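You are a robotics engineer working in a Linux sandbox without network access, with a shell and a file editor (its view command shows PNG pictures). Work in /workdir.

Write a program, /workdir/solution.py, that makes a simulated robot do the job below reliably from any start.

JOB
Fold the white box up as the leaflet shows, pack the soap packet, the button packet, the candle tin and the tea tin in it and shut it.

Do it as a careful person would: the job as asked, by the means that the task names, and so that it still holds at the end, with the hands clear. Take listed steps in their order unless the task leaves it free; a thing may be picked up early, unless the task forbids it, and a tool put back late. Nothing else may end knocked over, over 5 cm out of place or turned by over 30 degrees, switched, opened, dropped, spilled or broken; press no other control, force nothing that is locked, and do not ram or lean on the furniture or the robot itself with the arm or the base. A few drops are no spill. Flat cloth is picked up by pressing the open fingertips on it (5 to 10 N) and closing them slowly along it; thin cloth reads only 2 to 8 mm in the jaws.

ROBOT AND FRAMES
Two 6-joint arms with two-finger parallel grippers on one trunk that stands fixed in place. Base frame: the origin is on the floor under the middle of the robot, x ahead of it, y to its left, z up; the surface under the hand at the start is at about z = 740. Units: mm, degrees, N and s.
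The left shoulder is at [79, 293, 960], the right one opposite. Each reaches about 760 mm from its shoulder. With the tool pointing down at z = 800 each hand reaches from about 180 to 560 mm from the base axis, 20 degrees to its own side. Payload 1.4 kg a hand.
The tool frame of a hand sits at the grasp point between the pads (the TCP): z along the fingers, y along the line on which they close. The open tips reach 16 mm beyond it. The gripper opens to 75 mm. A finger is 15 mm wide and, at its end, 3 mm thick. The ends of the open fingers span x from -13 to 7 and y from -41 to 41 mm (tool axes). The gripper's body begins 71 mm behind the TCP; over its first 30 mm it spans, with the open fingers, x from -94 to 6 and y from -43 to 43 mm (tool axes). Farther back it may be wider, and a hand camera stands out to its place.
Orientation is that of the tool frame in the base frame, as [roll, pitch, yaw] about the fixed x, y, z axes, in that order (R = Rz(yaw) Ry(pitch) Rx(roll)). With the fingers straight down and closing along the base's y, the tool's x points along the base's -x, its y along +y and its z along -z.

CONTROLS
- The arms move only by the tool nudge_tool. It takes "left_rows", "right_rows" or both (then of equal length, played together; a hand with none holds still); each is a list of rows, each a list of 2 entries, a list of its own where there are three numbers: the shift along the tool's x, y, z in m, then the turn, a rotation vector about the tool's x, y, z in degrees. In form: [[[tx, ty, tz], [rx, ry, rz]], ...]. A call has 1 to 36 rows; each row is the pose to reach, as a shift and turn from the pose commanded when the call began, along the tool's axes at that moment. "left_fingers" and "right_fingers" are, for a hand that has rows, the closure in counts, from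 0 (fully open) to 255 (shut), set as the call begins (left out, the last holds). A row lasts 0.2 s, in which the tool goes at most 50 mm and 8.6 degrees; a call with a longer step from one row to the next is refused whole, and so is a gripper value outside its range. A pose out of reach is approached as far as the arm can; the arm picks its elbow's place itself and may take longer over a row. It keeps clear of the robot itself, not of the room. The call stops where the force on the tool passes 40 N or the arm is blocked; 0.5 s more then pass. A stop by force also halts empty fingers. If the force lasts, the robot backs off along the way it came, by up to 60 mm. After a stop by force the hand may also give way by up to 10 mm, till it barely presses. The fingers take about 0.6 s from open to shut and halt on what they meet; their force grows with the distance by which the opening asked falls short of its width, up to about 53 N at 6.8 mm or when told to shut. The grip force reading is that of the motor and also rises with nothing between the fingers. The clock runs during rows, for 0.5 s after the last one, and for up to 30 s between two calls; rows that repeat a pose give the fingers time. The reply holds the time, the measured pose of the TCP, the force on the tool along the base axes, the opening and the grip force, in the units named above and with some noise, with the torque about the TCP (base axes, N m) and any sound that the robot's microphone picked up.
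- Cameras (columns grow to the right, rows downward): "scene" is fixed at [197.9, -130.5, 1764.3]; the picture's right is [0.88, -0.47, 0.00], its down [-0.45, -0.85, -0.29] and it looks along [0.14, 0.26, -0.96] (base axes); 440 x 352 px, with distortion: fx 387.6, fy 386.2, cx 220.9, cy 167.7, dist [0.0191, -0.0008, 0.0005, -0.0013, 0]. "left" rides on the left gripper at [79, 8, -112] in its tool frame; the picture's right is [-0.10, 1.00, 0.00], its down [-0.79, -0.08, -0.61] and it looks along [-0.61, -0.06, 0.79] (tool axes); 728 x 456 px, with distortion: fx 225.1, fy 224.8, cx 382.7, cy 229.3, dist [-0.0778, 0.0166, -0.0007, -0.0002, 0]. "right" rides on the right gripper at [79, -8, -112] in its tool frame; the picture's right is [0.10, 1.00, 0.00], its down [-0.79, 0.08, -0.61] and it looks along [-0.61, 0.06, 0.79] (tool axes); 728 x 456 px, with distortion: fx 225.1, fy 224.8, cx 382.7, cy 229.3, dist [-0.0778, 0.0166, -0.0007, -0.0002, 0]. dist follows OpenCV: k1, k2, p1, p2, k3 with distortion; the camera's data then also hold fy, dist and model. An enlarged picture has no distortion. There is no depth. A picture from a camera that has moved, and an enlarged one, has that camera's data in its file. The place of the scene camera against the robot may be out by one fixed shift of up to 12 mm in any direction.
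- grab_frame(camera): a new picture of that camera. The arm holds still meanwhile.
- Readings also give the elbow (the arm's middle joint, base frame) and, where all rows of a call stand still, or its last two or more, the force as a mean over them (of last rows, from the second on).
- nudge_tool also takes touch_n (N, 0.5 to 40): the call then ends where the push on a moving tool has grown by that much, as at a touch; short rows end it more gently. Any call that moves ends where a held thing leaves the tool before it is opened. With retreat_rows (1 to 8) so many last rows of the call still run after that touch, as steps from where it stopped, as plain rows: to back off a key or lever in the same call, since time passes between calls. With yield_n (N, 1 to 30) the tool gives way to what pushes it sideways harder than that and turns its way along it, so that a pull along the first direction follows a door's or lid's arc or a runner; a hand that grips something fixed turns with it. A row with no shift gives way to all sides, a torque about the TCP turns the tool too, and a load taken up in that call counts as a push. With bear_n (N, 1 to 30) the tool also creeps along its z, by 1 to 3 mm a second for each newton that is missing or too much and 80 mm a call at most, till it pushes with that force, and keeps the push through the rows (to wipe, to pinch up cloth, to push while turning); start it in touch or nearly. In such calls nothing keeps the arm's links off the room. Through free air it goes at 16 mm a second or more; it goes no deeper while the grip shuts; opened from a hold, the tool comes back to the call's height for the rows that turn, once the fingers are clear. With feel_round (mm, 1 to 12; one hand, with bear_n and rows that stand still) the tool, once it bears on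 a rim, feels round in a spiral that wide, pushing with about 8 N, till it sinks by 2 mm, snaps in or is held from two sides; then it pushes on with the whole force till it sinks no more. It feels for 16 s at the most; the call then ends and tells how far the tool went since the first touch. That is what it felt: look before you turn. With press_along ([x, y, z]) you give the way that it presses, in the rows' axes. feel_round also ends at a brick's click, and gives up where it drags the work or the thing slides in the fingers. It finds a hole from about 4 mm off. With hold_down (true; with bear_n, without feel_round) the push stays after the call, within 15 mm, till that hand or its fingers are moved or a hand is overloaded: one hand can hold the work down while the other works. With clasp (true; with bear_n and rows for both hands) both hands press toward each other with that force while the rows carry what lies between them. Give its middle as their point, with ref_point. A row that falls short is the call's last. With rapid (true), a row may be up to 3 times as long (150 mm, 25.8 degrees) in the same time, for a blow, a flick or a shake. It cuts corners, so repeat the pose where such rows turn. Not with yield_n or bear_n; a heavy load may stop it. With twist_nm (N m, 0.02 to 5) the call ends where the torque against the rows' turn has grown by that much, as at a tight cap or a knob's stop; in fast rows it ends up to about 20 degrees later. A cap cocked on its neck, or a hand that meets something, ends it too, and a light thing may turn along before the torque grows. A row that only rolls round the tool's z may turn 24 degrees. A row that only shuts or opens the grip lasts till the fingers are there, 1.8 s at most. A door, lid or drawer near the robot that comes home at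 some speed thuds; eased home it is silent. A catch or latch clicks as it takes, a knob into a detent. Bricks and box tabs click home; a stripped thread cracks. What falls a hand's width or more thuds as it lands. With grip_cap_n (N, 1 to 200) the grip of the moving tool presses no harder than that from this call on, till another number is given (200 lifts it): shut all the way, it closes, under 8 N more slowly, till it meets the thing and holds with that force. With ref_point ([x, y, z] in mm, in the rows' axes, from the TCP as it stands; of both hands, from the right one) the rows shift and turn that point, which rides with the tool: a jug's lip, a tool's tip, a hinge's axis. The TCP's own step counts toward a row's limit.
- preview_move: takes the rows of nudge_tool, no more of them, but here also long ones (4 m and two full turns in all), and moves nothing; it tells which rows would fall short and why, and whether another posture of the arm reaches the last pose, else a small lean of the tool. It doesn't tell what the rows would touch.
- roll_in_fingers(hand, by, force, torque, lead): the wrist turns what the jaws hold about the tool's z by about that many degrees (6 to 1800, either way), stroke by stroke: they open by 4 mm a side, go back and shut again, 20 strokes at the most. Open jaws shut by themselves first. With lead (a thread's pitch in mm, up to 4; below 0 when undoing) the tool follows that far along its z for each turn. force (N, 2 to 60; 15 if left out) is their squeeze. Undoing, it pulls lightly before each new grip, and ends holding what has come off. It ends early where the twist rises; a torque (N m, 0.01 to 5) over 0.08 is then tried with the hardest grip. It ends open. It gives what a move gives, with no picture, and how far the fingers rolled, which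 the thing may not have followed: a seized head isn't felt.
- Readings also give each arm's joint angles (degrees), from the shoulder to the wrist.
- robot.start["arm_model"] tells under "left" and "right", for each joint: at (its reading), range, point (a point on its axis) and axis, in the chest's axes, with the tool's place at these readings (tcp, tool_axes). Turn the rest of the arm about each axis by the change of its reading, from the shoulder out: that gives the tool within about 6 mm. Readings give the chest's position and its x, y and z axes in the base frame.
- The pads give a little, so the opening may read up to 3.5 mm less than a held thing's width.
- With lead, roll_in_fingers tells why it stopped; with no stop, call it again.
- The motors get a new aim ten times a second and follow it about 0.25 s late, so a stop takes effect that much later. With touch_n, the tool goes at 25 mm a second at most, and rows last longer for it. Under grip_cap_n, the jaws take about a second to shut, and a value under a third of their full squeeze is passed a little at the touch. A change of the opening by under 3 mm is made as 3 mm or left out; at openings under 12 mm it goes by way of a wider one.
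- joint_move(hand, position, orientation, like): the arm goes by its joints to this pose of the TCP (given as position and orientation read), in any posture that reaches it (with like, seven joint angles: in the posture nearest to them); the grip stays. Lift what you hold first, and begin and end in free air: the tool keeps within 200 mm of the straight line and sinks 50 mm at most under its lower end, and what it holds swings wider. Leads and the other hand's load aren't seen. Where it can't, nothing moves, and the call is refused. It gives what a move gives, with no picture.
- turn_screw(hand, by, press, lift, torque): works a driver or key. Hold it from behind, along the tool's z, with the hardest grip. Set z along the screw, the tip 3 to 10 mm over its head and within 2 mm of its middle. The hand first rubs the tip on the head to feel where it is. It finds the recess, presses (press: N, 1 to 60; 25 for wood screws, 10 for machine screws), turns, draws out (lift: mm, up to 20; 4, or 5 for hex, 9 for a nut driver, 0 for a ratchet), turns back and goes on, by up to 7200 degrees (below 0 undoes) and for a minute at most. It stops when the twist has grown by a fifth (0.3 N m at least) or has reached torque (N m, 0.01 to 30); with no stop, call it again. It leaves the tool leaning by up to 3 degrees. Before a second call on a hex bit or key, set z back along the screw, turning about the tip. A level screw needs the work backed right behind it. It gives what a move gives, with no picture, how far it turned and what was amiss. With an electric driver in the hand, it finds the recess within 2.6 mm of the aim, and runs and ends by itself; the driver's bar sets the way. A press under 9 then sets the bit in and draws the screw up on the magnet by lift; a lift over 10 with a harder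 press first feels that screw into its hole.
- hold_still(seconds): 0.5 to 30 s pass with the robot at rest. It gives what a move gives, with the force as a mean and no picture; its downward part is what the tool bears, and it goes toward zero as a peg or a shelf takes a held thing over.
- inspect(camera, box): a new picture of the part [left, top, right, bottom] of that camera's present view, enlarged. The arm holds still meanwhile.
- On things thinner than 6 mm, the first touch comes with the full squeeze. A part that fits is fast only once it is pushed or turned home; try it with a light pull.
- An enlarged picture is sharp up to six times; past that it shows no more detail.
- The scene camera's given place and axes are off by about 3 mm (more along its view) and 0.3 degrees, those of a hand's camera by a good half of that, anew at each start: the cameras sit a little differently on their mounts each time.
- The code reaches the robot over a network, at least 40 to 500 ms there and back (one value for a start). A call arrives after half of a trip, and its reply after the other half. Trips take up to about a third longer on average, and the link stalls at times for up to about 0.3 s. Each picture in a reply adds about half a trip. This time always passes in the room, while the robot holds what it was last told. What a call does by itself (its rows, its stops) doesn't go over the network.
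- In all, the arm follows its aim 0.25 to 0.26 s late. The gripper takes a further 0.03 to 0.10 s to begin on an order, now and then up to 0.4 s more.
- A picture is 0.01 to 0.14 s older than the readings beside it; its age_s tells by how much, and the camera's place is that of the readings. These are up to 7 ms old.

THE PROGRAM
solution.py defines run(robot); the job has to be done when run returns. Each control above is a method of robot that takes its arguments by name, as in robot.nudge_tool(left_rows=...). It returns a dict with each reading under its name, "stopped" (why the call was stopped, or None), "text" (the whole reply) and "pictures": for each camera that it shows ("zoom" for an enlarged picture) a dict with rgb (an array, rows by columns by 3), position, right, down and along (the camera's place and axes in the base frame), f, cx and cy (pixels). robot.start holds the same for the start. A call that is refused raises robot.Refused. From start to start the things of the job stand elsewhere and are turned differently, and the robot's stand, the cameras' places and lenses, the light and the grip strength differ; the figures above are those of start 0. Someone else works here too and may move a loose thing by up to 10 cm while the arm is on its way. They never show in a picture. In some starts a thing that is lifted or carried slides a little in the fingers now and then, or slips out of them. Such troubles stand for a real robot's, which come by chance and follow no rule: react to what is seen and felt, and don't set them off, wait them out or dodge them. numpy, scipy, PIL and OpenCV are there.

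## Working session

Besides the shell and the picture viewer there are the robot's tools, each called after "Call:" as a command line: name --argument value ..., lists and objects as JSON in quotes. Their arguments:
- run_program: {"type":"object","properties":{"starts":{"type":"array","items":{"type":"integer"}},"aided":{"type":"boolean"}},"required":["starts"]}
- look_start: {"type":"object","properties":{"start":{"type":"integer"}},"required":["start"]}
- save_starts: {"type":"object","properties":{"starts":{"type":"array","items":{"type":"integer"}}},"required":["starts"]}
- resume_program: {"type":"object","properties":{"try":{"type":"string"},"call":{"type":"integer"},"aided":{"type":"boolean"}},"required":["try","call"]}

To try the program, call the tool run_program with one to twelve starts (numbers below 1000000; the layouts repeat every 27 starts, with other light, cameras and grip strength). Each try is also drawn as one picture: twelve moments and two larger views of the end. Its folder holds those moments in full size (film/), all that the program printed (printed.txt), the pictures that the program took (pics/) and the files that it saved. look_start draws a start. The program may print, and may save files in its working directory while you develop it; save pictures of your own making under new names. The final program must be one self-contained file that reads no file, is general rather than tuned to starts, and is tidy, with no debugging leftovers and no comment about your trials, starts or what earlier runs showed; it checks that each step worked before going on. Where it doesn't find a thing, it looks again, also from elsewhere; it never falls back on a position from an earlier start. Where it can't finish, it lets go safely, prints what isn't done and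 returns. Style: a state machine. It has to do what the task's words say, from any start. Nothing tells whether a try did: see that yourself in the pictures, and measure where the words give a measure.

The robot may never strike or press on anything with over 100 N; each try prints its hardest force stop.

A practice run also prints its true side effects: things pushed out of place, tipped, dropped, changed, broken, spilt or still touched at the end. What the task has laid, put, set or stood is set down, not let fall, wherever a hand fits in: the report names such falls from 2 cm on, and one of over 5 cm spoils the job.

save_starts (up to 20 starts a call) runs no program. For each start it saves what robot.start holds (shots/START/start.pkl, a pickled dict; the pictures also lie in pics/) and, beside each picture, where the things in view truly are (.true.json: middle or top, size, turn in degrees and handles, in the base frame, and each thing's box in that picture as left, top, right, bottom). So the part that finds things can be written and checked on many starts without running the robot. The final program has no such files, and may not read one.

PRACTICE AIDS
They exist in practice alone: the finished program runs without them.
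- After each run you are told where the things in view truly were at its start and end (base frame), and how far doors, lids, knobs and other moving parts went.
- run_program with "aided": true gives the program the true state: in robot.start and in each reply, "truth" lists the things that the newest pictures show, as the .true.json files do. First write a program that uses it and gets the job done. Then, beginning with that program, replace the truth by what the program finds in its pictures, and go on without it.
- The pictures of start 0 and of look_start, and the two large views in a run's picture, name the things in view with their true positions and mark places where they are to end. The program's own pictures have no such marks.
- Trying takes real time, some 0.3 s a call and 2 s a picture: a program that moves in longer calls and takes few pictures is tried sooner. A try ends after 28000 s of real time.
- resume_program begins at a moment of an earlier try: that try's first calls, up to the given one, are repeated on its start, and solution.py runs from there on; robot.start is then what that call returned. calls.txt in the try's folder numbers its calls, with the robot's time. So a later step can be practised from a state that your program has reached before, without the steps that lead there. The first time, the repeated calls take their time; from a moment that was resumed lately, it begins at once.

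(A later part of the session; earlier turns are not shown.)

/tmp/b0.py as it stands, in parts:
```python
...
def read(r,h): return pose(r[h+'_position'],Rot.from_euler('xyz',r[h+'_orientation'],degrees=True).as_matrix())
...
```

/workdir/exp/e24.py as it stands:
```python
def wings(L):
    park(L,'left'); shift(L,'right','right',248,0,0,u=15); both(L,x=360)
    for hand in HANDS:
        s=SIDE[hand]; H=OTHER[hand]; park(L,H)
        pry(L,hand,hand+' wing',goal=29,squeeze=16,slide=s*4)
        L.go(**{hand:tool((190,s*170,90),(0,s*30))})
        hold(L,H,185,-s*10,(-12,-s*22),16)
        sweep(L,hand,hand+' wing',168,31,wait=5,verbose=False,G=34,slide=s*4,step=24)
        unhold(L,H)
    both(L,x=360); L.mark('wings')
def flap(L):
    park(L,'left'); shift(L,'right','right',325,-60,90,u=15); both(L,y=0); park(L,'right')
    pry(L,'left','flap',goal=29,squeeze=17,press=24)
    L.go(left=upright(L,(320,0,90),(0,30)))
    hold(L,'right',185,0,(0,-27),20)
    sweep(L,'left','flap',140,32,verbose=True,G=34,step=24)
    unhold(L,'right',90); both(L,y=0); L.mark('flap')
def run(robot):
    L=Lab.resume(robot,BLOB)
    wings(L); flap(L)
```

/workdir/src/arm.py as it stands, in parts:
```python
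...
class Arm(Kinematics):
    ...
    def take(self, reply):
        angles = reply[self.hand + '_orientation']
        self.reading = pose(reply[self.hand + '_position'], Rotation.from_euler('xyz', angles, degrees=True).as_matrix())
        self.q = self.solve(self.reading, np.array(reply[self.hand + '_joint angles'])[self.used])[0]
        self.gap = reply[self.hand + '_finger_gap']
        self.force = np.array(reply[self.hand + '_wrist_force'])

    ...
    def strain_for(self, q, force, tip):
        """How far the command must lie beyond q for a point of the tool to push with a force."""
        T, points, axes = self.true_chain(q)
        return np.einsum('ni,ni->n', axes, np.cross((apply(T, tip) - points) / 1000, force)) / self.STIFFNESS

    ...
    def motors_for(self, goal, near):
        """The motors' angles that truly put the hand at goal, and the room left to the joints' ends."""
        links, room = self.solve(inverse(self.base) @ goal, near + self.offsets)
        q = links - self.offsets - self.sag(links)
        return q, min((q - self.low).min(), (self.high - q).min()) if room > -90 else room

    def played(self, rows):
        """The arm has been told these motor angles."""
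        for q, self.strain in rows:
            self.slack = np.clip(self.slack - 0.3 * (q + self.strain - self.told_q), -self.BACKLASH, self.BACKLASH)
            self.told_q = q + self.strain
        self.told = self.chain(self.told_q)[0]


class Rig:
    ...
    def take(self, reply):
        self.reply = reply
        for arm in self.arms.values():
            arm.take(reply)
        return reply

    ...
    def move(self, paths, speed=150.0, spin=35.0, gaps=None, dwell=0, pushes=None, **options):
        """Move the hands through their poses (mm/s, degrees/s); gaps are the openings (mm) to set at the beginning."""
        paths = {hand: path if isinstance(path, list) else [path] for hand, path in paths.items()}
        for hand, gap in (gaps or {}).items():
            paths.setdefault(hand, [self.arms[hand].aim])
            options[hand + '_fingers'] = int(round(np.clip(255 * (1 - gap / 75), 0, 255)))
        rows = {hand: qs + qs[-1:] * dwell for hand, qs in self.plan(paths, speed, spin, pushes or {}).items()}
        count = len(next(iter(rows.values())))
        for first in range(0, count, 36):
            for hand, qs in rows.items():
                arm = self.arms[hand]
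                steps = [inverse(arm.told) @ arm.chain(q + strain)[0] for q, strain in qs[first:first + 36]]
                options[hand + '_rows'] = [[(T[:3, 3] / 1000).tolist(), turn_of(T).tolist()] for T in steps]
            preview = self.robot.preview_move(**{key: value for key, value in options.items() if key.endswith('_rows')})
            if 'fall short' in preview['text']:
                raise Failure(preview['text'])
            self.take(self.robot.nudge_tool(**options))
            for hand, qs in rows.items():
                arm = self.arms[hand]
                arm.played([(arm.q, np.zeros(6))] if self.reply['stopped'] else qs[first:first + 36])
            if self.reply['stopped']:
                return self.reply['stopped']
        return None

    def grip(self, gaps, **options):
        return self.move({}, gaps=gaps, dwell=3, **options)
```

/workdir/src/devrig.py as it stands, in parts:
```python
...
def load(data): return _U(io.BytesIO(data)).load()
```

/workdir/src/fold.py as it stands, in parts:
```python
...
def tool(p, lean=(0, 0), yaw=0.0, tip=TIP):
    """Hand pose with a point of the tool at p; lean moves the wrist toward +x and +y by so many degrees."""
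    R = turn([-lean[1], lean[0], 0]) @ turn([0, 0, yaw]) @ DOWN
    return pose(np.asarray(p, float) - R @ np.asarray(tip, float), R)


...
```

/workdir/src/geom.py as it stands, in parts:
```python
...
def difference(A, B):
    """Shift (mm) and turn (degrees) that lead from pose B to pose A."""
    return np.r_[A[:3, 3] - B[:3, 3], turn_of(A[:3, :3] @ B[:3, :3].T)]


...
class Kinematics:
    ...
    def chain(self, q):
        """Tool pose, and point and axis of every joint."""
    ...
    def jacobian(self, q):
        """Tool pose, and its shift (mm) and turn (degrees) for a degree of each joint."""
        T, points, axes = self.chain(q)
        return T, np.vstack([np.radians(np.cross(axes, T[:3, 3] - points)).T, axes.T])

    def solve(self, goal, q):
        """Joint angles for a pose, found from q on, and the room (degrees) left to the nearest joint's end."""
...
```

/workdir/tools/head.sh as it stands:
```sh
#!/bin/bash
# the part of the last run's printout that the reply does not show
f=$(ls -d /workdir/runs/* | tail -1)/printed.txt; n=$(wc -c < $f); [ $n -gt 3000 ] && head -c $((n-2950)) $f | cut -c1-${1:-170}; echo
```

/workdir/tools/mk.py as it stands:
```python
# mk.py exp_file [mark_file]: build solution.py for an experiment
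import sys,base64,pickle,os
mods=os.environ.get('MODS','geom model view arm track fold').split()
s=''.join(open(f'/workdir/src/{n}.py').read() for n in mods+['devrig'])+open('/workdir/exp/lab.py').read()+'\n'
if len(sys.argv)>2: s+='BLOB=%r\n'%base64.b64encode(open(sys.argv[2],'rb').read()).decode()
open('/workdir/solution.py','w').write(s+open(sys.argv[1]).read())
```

Call:
resume_program --try "038_start20" --call 407 --aided true

```text
start 20: the program crashed; ended at 533 s after 28 calls; force stops 0; side effects: flat box left dust is still touched; picture: runs/039_start20/film.png
truly, at the start (base frame, mm): white box middle [367.0, -48.0, 741.0], turned -92.0 degrees; soap packet middle [405.0, 237.0, 749.0], turned 151.0 degrees; white box inside top [369.0, -48.0, 743.0], turned -92.0 degrees; button packet middle [279.0, -283.0, 749.0], turned 14.0 degrees; candle tin middle [323.0, 162.0, 750.0], turned -76.0 degrees; tea tin middle [466.0, -270.0, 750.0], turned -94.0 degrees; white box left front ear middle [277.0, 75.0, 741.0], turned to -0.0 degrees (shut 90.0, open 0.0); white box right side middle [363.0, -168.0, 741.0], turned to 0.0 degrees (shut 90.0, open 0.0); white box left side middle [372.0, 72.0, 741.0], turned to 0.0 degrees (shut 90.0, open 0.0); white box right front ear middle [268.0, -165.0, 741.0], turned to -0.0 degrees (shut 90.0, open 0.0); white box right back ear middle [455.0, -171.0, 741.0], turned to 0.0 degrees (shut 90.0, open 0.0); white box front wall middle [275.0, -45.0, 741.0], turned to -0.0 degrees (shut 90.0, open 0.0); white box left back ear middle [464.0, 68.0, 741.0], turned to 0.0 degrees (shut 90.0, open 0.0); white box wall top middle [248.0, -44.0, 741.0], turned to -0.0 degrees (shut 90.0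, open 0.0); white box inner wall middle [221.0, -43.0, 741.0], turned to -0.0 degrees (shut 90.0, open 0.0); white box back wall middle [460.0, -52.0, 741.0], turned to -0.0 degrees (shut 90.0, open 0.0)
truly, at the end (base frame, mm): white box middle [249.0, -1.0, 742.0], turned -90.0 degrees; soap packet middle [400.0, 388.0, 749.0], turned -180.0 degrees; white box inside top [250.0, -1.0, 743.0], turned -90.0 degrees; button packet middle [279.0, -283.0, 749.0], turned 14.0 degrees; candle tin middle [290.0, 387.0, 750.0], turned -77.0 degrees; tea tin middle [466.0, -270.0, 750.0], turned -94.0 degrees; white box left lid wing middle [432.0, 108.0, 741.0], turned to -0.0 degrees (shut 90.0, open 0.0); white box lid middle [429.0, -1.0, 741.0], turned to 0.0 degrees (shut 90.0, open 0.0); white box lid flap middle [512.0, -1.0, 742.0], turned to 0.0 degrees (shut 90.0, open 0.0); white box left back ear middle [322.0, 70.0, 765.0], turned to 74.4 degrees (shut 90.0, open 0.0); white box back wall middle [341.0, -1.0, 742.0], turned to -0.0 degrees (shut 90.0, open 0.0); white box right lid wing middle [432.0, -111.0, 742.0], turned to 0.1 degrees (shut 90.0, open 0.0); white box left side middle [249.0, 95.0, 765.0], turned to 89.8 degrees (shut 90.0, open 0.0); white box right back ear middle [322.0, -72.0, 765.0], turned to 74.0 degrees (shut 90.0, open 0.0); white box right side middle [249.0, -97.0, 765.0], turned to 90.7 degrees (shut 90.0, open 0.0); white box inner wall middle [187.0, -1.0, 765.0], turned to 85.2 degrees (shut 90.0, open 0.0)
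truly, parts that move: white box left front ear turns from 90 (shut) to 0 (open) degrees: -0 at the start, -0 to 90.4 on the way, 89.6 at the end; white box right side turns from 90 (shut) to 0 (open) degrees: 0 at the start, 0 to 90.7 on the way, 90.7 at the end; white box left side turns from 90 (shut) to 0 (open) degrees: 0 at the start, 0 to 89.8 on the way, 89.8 at the end; white box right front ear turns from 90 (shut) to 0 (open) degrees: -0 at the start, -0 to -0 on the way, -0 at the end; white box right back ear turns from 90 (shut) to 0 (open) degrees: 0 at the start, 0 to 74 on the way, 74 at the end; white box front wall turns from 90 (shut) to 0 (open) degrees: -0 at the start, -0 to 90.5 on the way, 89.4 at the end; white box left back ear turns from 90 (shut) to 0 (open) degrees: 0 at the start, 0 to 74.5 on the way, 74.4 at the end; white box wall top turns from 90 (shut) to 0 (open) degrees: -0 at the start, -0 to 94 on the way, 94 at the end
right gap 2.3
[421] shifted: (250,1,1) front=89 inner=85 LBE=74 LFE=90 LS=90 RBE=74 RS=91 rim=94
[425] look 0.90 [250.4   0.8 740. ] -0.0 true ([250.0, 1.0, 742.0], 1.0) front=89 inner=85 LBE=74 LFE=90 LS=90 RBE=74 RFE=90 RS=91 rim=94
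[435] left wing squeezed gap 52.8: (249,-1,0)  | l tip [194.5  52.   10.2] lag [ 10.3 -17.    8. ] push [  0.7   1.7 -23.4] 
Traceback (most recent call last):
  File "solution.py", line 1020, in run
    wings(L); flap(L)
    ~~~~~^^^
  File "solution.py", line 1005, in wings
    pry(L,hand,hand+' wing',goal=29,squeeze=16,slide=s*4)
    ~~~^^^^^^^^^^^^^^^^^^^^^^^^^^^^^^^^^^^^^^^^^^^^^^^^^^
  File "solution.py", line 966, in pry
    L.go(**{hand: [P(anchor, *state(t)) for t in np.linspace(0, goal, 5)[1:]]}, spin=14, pushes=push(g * 1.2, press, inward), dwell=2); L.say(f'   gap {a.gap}', [hand])
    ~~~~^^^^^^^^^^^^^^^^^^^^^^^^^^^^^^^^^^^^^^^^^^^^^^^^^^^^^^^^^^^^^^^^^^^^^^^^^^^^^^^^^^^^^^^^^^^^^^^^^^^^^^^^^^^^^^^^^^^^^^^^^^^^^^
  File "solution.py", line 751, in go
    stop = s.rig.move({h: s.B(p) for h, p in (('left', left), ('right', right)) if p is not None}, **kw)
  File "solution.py", line 505, in move
    rows = {hand: qs + qs[-1:] * dwell for hand, qs in self.plan(paths, speed, spin, pushes or {}).items()}
                                                       ~~~~~~~~~^^^^^^^^^^^^^^^^^^^^^^^^^^^^^^^^^^
  File "solution.py", line 495, in plan
    raise Failure(f'the {hand} hand cannot reach {goal[:3, 3].round()} (joints {q.round()})')
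<run_path>.Failure: the left hand cannot reach [446.  73. 766.] (joints [ 32.  84.  18.  91. 105.  36.])
```

```bash
cd /workdir && tools/head.sh 130
```

```text
(no output)
```

```bash
cd /workdir && cat > /tmp/c.py <<'EOF'
exec(open('/workdir/tools/dev.py').read())
n,rig,tr=load(open('/workdir/runs/038_start20/mark_tray.pkl','rb').read()); a=rig.arms['left']
for p in ((434,99,742),(338,110,742),(400,99,742)):
    T=tool(p,(0,3)); q,room=a.motors_for(T,a.q); st=a.strain_for(q,np.array([0,0,-22.]),np.array([1.5,-30,16]))
    print(p,q.round(),room.round(),st.round(1),(q+st).round(), np.linalg.svd(a.jacobian(q+st)[1]*np.array([1,1,1,3,3,3])[:,None])[1][-1].round(2))
for q3 in (2,6,10,14,18,25):
    q=np.array([30,80,q3,0,90,0.]); p=a.chain(q)[1]; print(q3,np.linalg.norm(p[3]-p[1]).round(1))
EOF
python3 /tmp/c.py; python3 - <<'EOF'
import cv2
im=cv2.imread('/workdir/runs/039_start20/film.png'); cv2.imwrite('/workdir/pics/m.png',im[600:])
EOF
```

```text
(434, 99, 742) [24. 57. 72. 53. 87. 26.] 35.0 [ 0.1  7.4  3.6 -2.8  6.6 -0.4] [24. 64. 76. 50. 93. 26.] 0.97
(338, 110, 742) [ 28.  40. 106.  36.  87.  31.] 52.0 [ 0.1  5.9  3.  -2.3  6.8 -0.4] [ 28.  46. 109.  34.  94.  30.] 1.29
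(400, 99, 742) [26. 50. 85. 46. 87. 28.] 42.0 [ 0.1  6.9  3.4 -2.6  6.7 -0.4] [26. 57. 88. 44. 93. 28.] 1.1
2 513.5
6 515.1
10 516.0
14 516.2
18 515.9
25 513.8
```

View /workdir/pics/m.png

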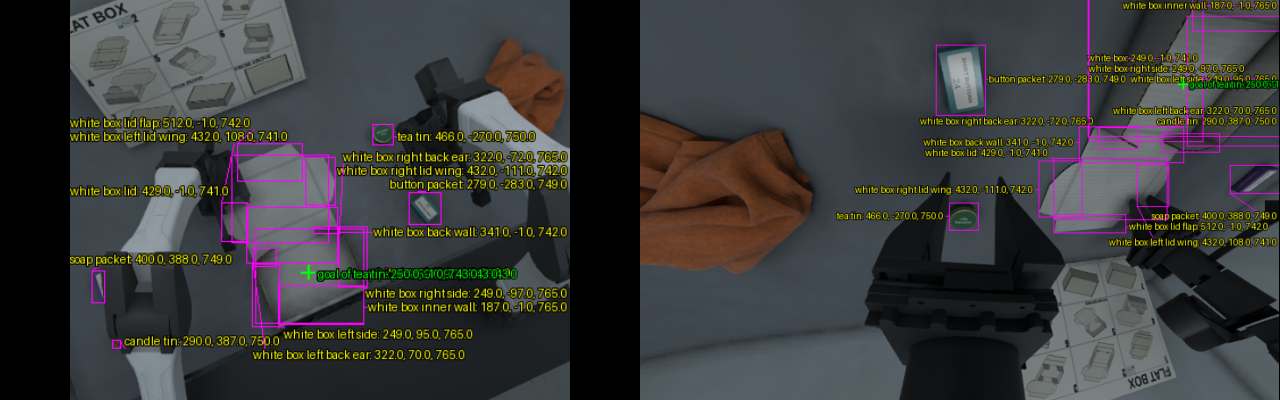

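```bash
cd /workdir && python3 - <<'EOF'
s=open('src/arm.py').read()
old=s[s.index("            for hand, qs in rows.items():\n                arm = self.arms[hand]\n                arm.played"):s.index("        return None\n\n    def grip")]
new='''            if self.reply['stopped']:
                for arm in self.arms.values():
                    arm.played([(arm.q, np.zeros(6))])
                return self.reply['stopped']
            for hand, qs in rows.items():
                self.arms[hand].played(qs[first:first + 36])
'''
open('src/arm.py','w').write(s.replace(old,new))
open('exp/lab.py','a').write('''
def sync(L, hand):
    a = L.rig.arms[hand]; print('lag before', difference(a.reading, a.told)); T = a.reading
    L.rig.take(L.robot.joint_move(hand=hand, position=T[:3, 3].tolist(), orientation=Rotation.from_matrix(T[:3, :3]).as_euler('xyz', degrees=True).tolist()))
    a.played([(a.solve(T, a.q)[0], np.zeros(6))]); print('lag after', difference(a.reading, a.told))
''')
s=open('exp/e24.py').read().replace("    wings(L); flap","    sync(L,'left'); wings(L); flap"); open('exp/e24.py','w').write(s)
EOF
python3 tools/mk.py exp/e24.py runs/038_start20/mark_tray.pkl
```

```text
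(no output)
```

Call:
resume_program --try "038_start20" --call 407 --aided true

```text
start 20: the program ran to its end; ended at 752 s after 207 calls; force stops 0; side effects: none; picture: runs/040_start20/film.png
truly, at the start (base frame, mm): white box middle [367.0, -48.0, 741.0], turned -92.0 degrees; soap packet middle [405.0, 237.0, 749.0], turned 151.0 degrees; white box inside top [369.0, -48.0, 743.0], turned -92.0 degrees; button packet middle [279.0, -283.0, 749.0], turned 14.0 degrees; candle tin middle [323.0, 162.0, 750.0], turned -76.0 degrees; tea tin middle [466.0, -270.0, 750.0], turned -94.0 degrees; white box left front ear middle [277.0, 75.0, 741.0], turned to -0.0 degrees (shut 90.0, open 0.0); white box right side middle [363.0, -168.0, 741.0], turned to 0.0 degrees (shut 90.0, open 0.0); white box left side middle [372.0, 72.0, 741.0], turned to 0.0 degrees (shut 90.0, open 0.0); white box right front ear middle [268.0, -165.0, 741.0], turned to -0.0 degrees (shut 90.0, open 0.0); white box right back ear middle [455.0, -171.0, 741.0], turned to 0.0 degrees (shut 90.0, open 0.0); white box front wall middle [275.0, -45.0, 741.0], turned to -0.0 degrees (shut 90.0, open 0.0); white box left back ear middle [464.0, 68.0, 741.0], turned to 0.0 degrees (shut 90.0, open 0.0); white box wall top middle [248.0, -44.0, 741.0], turned to -0.0 degrees (shut 90.0, open 0.0); white box inner wall middle [221.0, -43.0, 741.0], turned to -0.0 degrees (shut 90.0, open 0.0); white box back wall middle [460.0, -52.0, 741.0], turned to -0.0 degrees (shut 90.0, open 0.0)
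truly, at the end (base frame, mm): white box middle [329.0, -55.0, 742.0], turned 0.0 degrees; soap packet middle [400.0, 388.0, 749.0], turned -180.0 degrees; white box inside top [329.0, -54.0, 743.0], turned 0.0 degrees; button packet middle [279.0, -283.0, 749.0], turned 14.0 degrees; candle tin middle [290.0, 387.0, 750.0], turned -77.0 degrees; tea tin middle [466.0, -270.0, 750.0], turned -94.0 degrees; white box wall top middle [329.0, -121.0, 788.0], turned to 93.9 degrees (shut 90.0, open 0.0); white box inner wall middle [329.0, -117.0, 765.0], turned to 85.2 degrees (shut 90.0, open 0.0); white box front wall middle [329.0, -125.0, 765.0], turned to 89.4 degrees (shut 90.0, open 0.0); white box left front ear middle [261.0, -121.0, 765.0], turned to 89.6 degrees (shut 90.0, open 0.0); white box lid middle [331.0, 125.0, 741.0], turned to 0.0 degrees (shut 90.0, open 0.0); white box lid flap middle [332.0, 193.0, 760.0], turned to 78.9 degrees (shut 90.0, open 0.0); white box left lid wing middle [243.0, 129.0, 759.0], turned to 102.5 degrees (shut 90.0, open 0.0); white box right side middle [426.0, -56.0, 765.0], turned to 90.1 degrees (shut 90.0, open 0.0); white box back wall middle [330.0, 38.0, 742.0], turned to -0.0 degrees (shut 90.0, open 0.0); white box left side middle [233.0, -54.0, 765.0], turned to 89.7 degrees (shut 90.0, open 0.0)
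truly, parts that move: white box left front ear turns from 90 (shut) to 0 (open) degrees: -0 at the start, -0 to 89.6 on the way, 89.6 at the end; white box right side turns from 90 (shut) to 0 (open) degrees: 0 at the start, 0 to 90.1 on the way, 90.1 at the end; white box left side turns from 90 (shut) to 0 (open) degrees: 0 at the start, 0 to 89.8 on the way, 89.7 at the end; white box right front ear turns from 90 (shut) to 0 (open) degrees: -0 at the start, -0 to -0 on the way, -0 at the end; white box right back ear turns from 90 (shut) to 0 (open) degrees: 0 at the start, 0 to 74 on the way, 73.9 at the end; white box front wall turns from 90 (shut) to 0 (open) degrees: -0 at the start, -0 to 89.4 on the way, 89.4 at the end; white box left back ear turns from 90 (shut) to 0 (open) degrees: 0 at the start, 0 to 74.5 on the way, 74.4 at the end; white box wall top turns from 90 (shut) to 0 (open) degrees: -0 at the start, -0 to 94 on the way, 93.9 at the end
50,2,0)  | l tip [181.7  63.3  -0.4] lag [-2.5  3.5 -2.7] push [ -0.2  -0.9 -21.2] 
[438]    gap 68.8: (250,2,0) LW=26 | l tip [183.3  59.4   0.7] lag [ 1.5 -2.4 -1.3] push [  0.3   1.1 -21.7] 
[442] left wing pried: (249,2,0) LW=8
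[456] left wing in: (250,3,0) LW=12 | l tip [184.8 129.1   1.9] lag [ 0.7  3.7 -0.6] push [ 0.2 -3.  -1.5] 
[472]    168 reads 172 r 22 ax -2.2 tr 5.3: (250,3,0) LW=172
[474]    168 reads 172 r 22 ax -2.1 tr 5.7: (250,3,0) 
[477] left wing rests: (250,3,0) LW=103
[491] right wing squeezed gap 71.1: (251,3,0)  | r tip [187.4 -59.9  -0.9] lag [ 3.5  0.  -3.3] push [ -0.2   0.9 -20.7] 
[493]    gap 68.4: (251,3,0) RW=28 | r tip [188.3 -56.3  -0.6] lag [ 1.1  2.3 -2.6] push [  0.5  -0.8 -21.5] 
[497] right wing pried: (251,3,0) RW=9
[511] right wing in: (251,3,0) RW=11 | r tip [ 191.6 -126.5    2.2] lag [ 7.8 -1.1 -0.2] push [-1.4  1.2 -0.5] 
[527]    168 reads 134 r 2 ax -1.6 tr 8.0: (251,3,0) RW=52
[529]    168 reads 102 r 1 ax 8.0 tr 8.0: (251,3,0) 
[532] right wing rests: (251,3,0) RW=28
[540] look 0.82 [251.9   3.  740. ] -0.2 true ([251.0, 3.0, 742.0], 0.0) front=89 inner=85 LBE=74 LFE=90 LS=90 LW=103 RBE=74 RFE=90 RS=90 RW=27 rim=94
mark wings call 540
right gap 2.3
[554] shifted: (329,-59,90) 
[558] look 0.60 [329.2 -59.9 740. ] 88.9 true ([329.0, -59.0, 742.0], 90.0) front=89 inner=85 LBE=74 LFE=90 LS=90 LW=103 RBE=74 RFE=90 RS=90 RW=27 rim=94
[568] flap squeezed gap 70.3: (329,-57,89)  | l tip [216.6  -0.1   1.9] lag [ 3.7  0.  -0.5] push [ -1.3   0.2 -23.9] 
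[570]    gap 67.6: (329,-57,89) flap=27 | l tip [213.6  -0.7   2. ] lag [-1.4 -0.4  0. ] push [  1.   -0.2 -24.1] 
[574] flap pried: (329,-57,90) flap=8
[588] flap in: (329,-56,90) flap=14 | l tip [282.1  -1.5   2.2] lag [ 4.  -1.4 -0.1] push [-3.4  0.  -1.9] 
[590]    18 reads 14 r 36 ax 2.7 tr 1.7: (329,-56,90) flap=21
[592]    30 reads 19 r 35 ax 1.8 tr 2.9: (329,-56,90) flap=25
[594]    52 reads 40 r 33 ax 0.2 tr 4.1: (329,-56,90) flap=44
[596]    74 reads 62 r 32 ax 0.7 tr 4.9: (329,-56,90) flap=66
[598]    96 reads 91 r 29 ax -0.6 tr 5.1: (329,-56,90) flap=98
[600]    118 reads 115 r 27 ax -1.1 tr 4.4: (329,-56,90) flap=122
[602]    140 reads 137 r 25 ax -1.3 tr 5.2: (329,-56,90) flap=142
[604]    140 reads 137 r 25 ax -1.3 tr 5.9: (329,-56,90) 
[606] flap rests: (329,-56,90) flap=79
[614] look 0.55 [329.  -55.5 740. ] 88.9 true ([329.0, -55.0, 742.0], 90.0) flap=79 front=89 inner=85 LBE=74 LFE=90 LS=90 LW=102 RBE=74 RFE=90 RS=90 RW=28 rim=94
mark flap call 614
```

```bash
cd /workdir && tools/head.sh 130
```

```text
(no output)
```

```bash
cd /workdir && ls -la . src exp tools runs | head -150 && wc -l src/*.py exp/lab.py
```

```text
.:
total 172
drwxr-xr-x  9 agent agent   4096 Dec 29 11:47 .
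drwxr-xr-x 22 root  root    4096 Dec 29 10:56 ..
drwxr-xr-x  2 agent agent   4096 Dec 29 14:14 exp
drwxr-xr-x  2 agent agent   4096 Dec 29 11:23 pics
drwxr-xr-x 41 agent agent   4096 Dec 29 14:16 runs
drwxr-xr-x 33 agent agent   4096 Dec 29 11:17 shots
-rw-r--r--  1 agent agent 129133 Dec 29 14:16 solution.py
drwxr-xr-x  2 agent agent   4096 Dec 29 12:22 src
drwxr-xr-x  3 agent agent   4096 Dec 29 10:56 start0
drwxr-xr-x  2 agent agent   4096 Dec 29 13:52 tools

exp:
total 136
drwxr-xr-x 2 agent agent  4096 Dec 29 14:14 .
drwxr-xr-x 9 agent agent  4096 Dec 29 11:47 ..
-rw-r--r-- 1 agent agent   836 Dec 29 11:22 e1.py
-rw-r--r-- 1 agent agent   735 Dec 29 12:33 e10.py
-rw-r--r-- 1 agent agent   432 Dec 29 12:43 e11.py
-rw-r--r-- 1 agent agent  1182 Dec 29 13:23 e12.py
-rw-r--r-- 1 agent agent   539 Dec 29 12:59 e13.py
-rw-r--r-- 1 agent agent   915 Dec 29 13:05 e14.py
-rw-r--r-- 1 agent agent  1048 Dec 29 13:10 e15.py
-rw-r--r-- 1 agent agent   912 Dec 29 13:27 e16.py
-rw-r--r-- 1 agent agent   760 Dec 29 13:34 e17.py
-rw-r--r-- 1 agent agent  2390 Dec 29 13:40 e18.py
-rw-r--r-- 1 agent agent   856 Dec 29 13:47 e19.py
-rw-r--r-- 1 agent agent  1254 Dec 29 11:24 e2.py
-rw-r--r-- 1 agent agent  2164 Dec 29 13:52 e20.py
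-rw-r--r-- 1 agent agent  2681 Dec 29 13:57 e21.py
-rw-r--r-- 1 agent agent  2374 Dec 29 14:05 e22.py
-rw-r--r-- 1 agent agent   590 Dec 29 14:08 e23.py
-rw-r--r-- 1 agent agent   891 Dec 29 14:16 e24.py
-rw-r--r-- 1 agent agent   848 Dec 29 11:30 e3.py
-rw-r--r-- 1 agent agent   903 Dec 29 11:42 e4.py
-rw-r--r-- 1 agent agent  1249 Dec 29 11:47 e5.py
-rw-r--r-- 1 agent agent  1174 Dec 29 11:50 e6.py
-rw-r--r-- 1 agent agent  1098 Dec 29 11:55 e7.py
-rw-r--r-- 1 agent agent   619 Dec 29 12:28 e8.py
-rw-r--r-- 1 agent agent   292 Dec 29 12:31 e9.py
-rw-r--r-- 1 agent agent 20387 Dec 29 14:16 lab.py
-rw-r--r-- 1 agent agent  8600 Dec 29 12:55 old_prims.py

runs:
total 164
drwxr-xr-x 41 agent agent 4096 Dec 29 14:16 .
drwxr-xr-x  9 agent agent 4096 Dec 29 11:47 ..
drwxr-xr-x  3 agent agent 4096 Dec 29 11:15 002_start1
drwxr-xr-x  4 agent agent 4096 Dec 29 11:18 004_start0
drwxr-xr-x  4 agent agent 4096 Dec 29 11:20 005_start22
drwxr-xr-x  4 agent agent 4096 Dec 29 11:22 006_start4
drwxr-xr-x  4 agent agent 4096 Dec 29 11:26 007_start15
drwxr-xr-x  4 agent agent 4096 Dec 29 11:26 007_start16
drwxr-xr-x  4 agent agent 4096 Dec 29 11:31 008_start16
drwxr-xr-x  4 agent agent 4096 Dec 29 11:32 009_start20
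drwxr-xr-x  4 agent agent 4096 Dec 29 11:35 010_start20
drwxr-xr-x  4 agent agent 4096 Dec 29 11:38 011_start20
drwxr-xr-x  4 agent agent 4096 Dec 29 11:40 012_start20
drwxr-xr-x  4 agent agent 4096 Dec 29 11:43 013_start20
drwxr-xr-x  4 agent agent 4096 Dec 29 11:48 014_start20
drwxr-xr-x  4 agent agent 4096 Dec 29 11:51 015_start20
drwxr-xr-x  4 agent agent 4096 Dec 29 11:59 016_start20
drwxr-xr-x  4 agent agent 4096 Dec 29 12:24 017_start20
drwxr-xr-x  4 agent agent 4096 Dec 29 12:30 018_start20
drwxr-xr-x  4 agent agent 4096 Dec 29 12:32 019_start20
drwxr-xr-x  4 agent agent 4096 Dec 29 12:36 020_start20
drwxr-xr-x  4 agent agent 4096 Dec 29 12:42 021_start20
drwxr-xr-x  4 agent agent 4096 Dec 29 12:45 022_start20
drwxr-xr-x  3 agent agent 4096 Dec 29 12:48 023_start20
drwxr-xr-x  3 agent agent 4096 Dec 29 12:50 024_start20
drwxr-xr-x  4 agent agent 4096 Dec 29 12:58 025_start20
drwxr-xr-x  4 agent agent 4096 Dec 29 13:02 026_start20
drwxr-xr-x  4 agent agent 4096 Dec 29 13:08 027_start20
drwxr-xr-x  4 agent agent 4096 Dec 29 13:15 028_start20
drwxr-xr-x  4 agent agent 4096 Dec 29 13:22 029_start20
drwxr-xr-x  4 agent agent 4096 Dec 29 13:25 030_start20
drwxr-xr-x  4 agent agent 4096 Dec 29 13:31 031_start20
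drwxr-xr-x  4 agent agent 4096 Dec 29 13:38 032_start20
drwxr-xr-x  4 agent agent 4096 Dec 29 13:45 033_start20
drwxr-xr-x  4 agent agent 4096 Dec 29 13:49 034_start20
drwxr-xr-x  4 agent agent 4096 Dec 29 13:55 035_start20
drwxr-xr-x  4 agent agent 4096 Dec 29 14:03 036_start20
drwxr-xr-x  4 agent agent 4096 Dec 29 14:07 037_start20
drwxr-xr-x  4 agent agent 4096 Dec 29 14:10 038_start20
drwxr-xr-x  4 agent agent 4096 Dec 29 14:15 039_start20
drwxr-xr-x  4 agent agent 4096 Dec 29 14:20 040_start20

src:
total 56
drwxr-xr-x 2 agent agent 4096 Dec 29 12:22 .
drwxr-xr-x 9 agent agent 4096 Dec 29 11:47 ..
-rw-r--r-- 1 agent agent 7973 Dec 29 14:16 arm.py
-rw-r--r-- 1 agent agent 2583 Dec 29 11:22 base0.py
-rw-r--r-- 1 agent agent 1573 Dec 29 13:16 devrig.py
-rw-r--r-- 1 agent agent 1553 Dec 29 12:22 fold.py
-rw-r--r-- 1 agent agent 3629 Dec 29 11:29 geom.py
-rw-r--r-- 1 agent agent 6393 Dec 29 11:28 model.py
-rw-r--r-- 1 agent agent 7024 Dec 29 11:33 track.py
-rw-r--r-- 1 agent agent 6749 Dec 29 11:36 view.py

tools:
total 32
drwxr-xr-x 2 agent agent 4096 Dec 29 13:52 .
drwxr-xr-x 9 agent agent 4096 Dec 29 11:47 ..
-rw-r--r-- 1 agent agent  545 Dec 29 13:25 clash.py
-rw-r--r-- 1 agent agent 1505 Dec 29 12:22 dev.py
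-rw-r--r-- 1 agent agent 1595 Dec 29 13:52 dry.py
-rwxr-xr-x 1 agent agent  214 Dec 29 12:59 head.sh
-rw-r--r-- 1 agent agent  434 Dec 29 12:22 mk.py
-rw-r--r-- 1 agent agent  704 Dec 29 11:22 mont.py
  156 src/arm.py
   48 src/base0.py
   33 src/devrig.py
   37 src/fold.py
  107 src/geom.py
  141 src/model.py
  132 src/track.py
  121 src/view.py
  277 exp/lab.py
 1052 total
```

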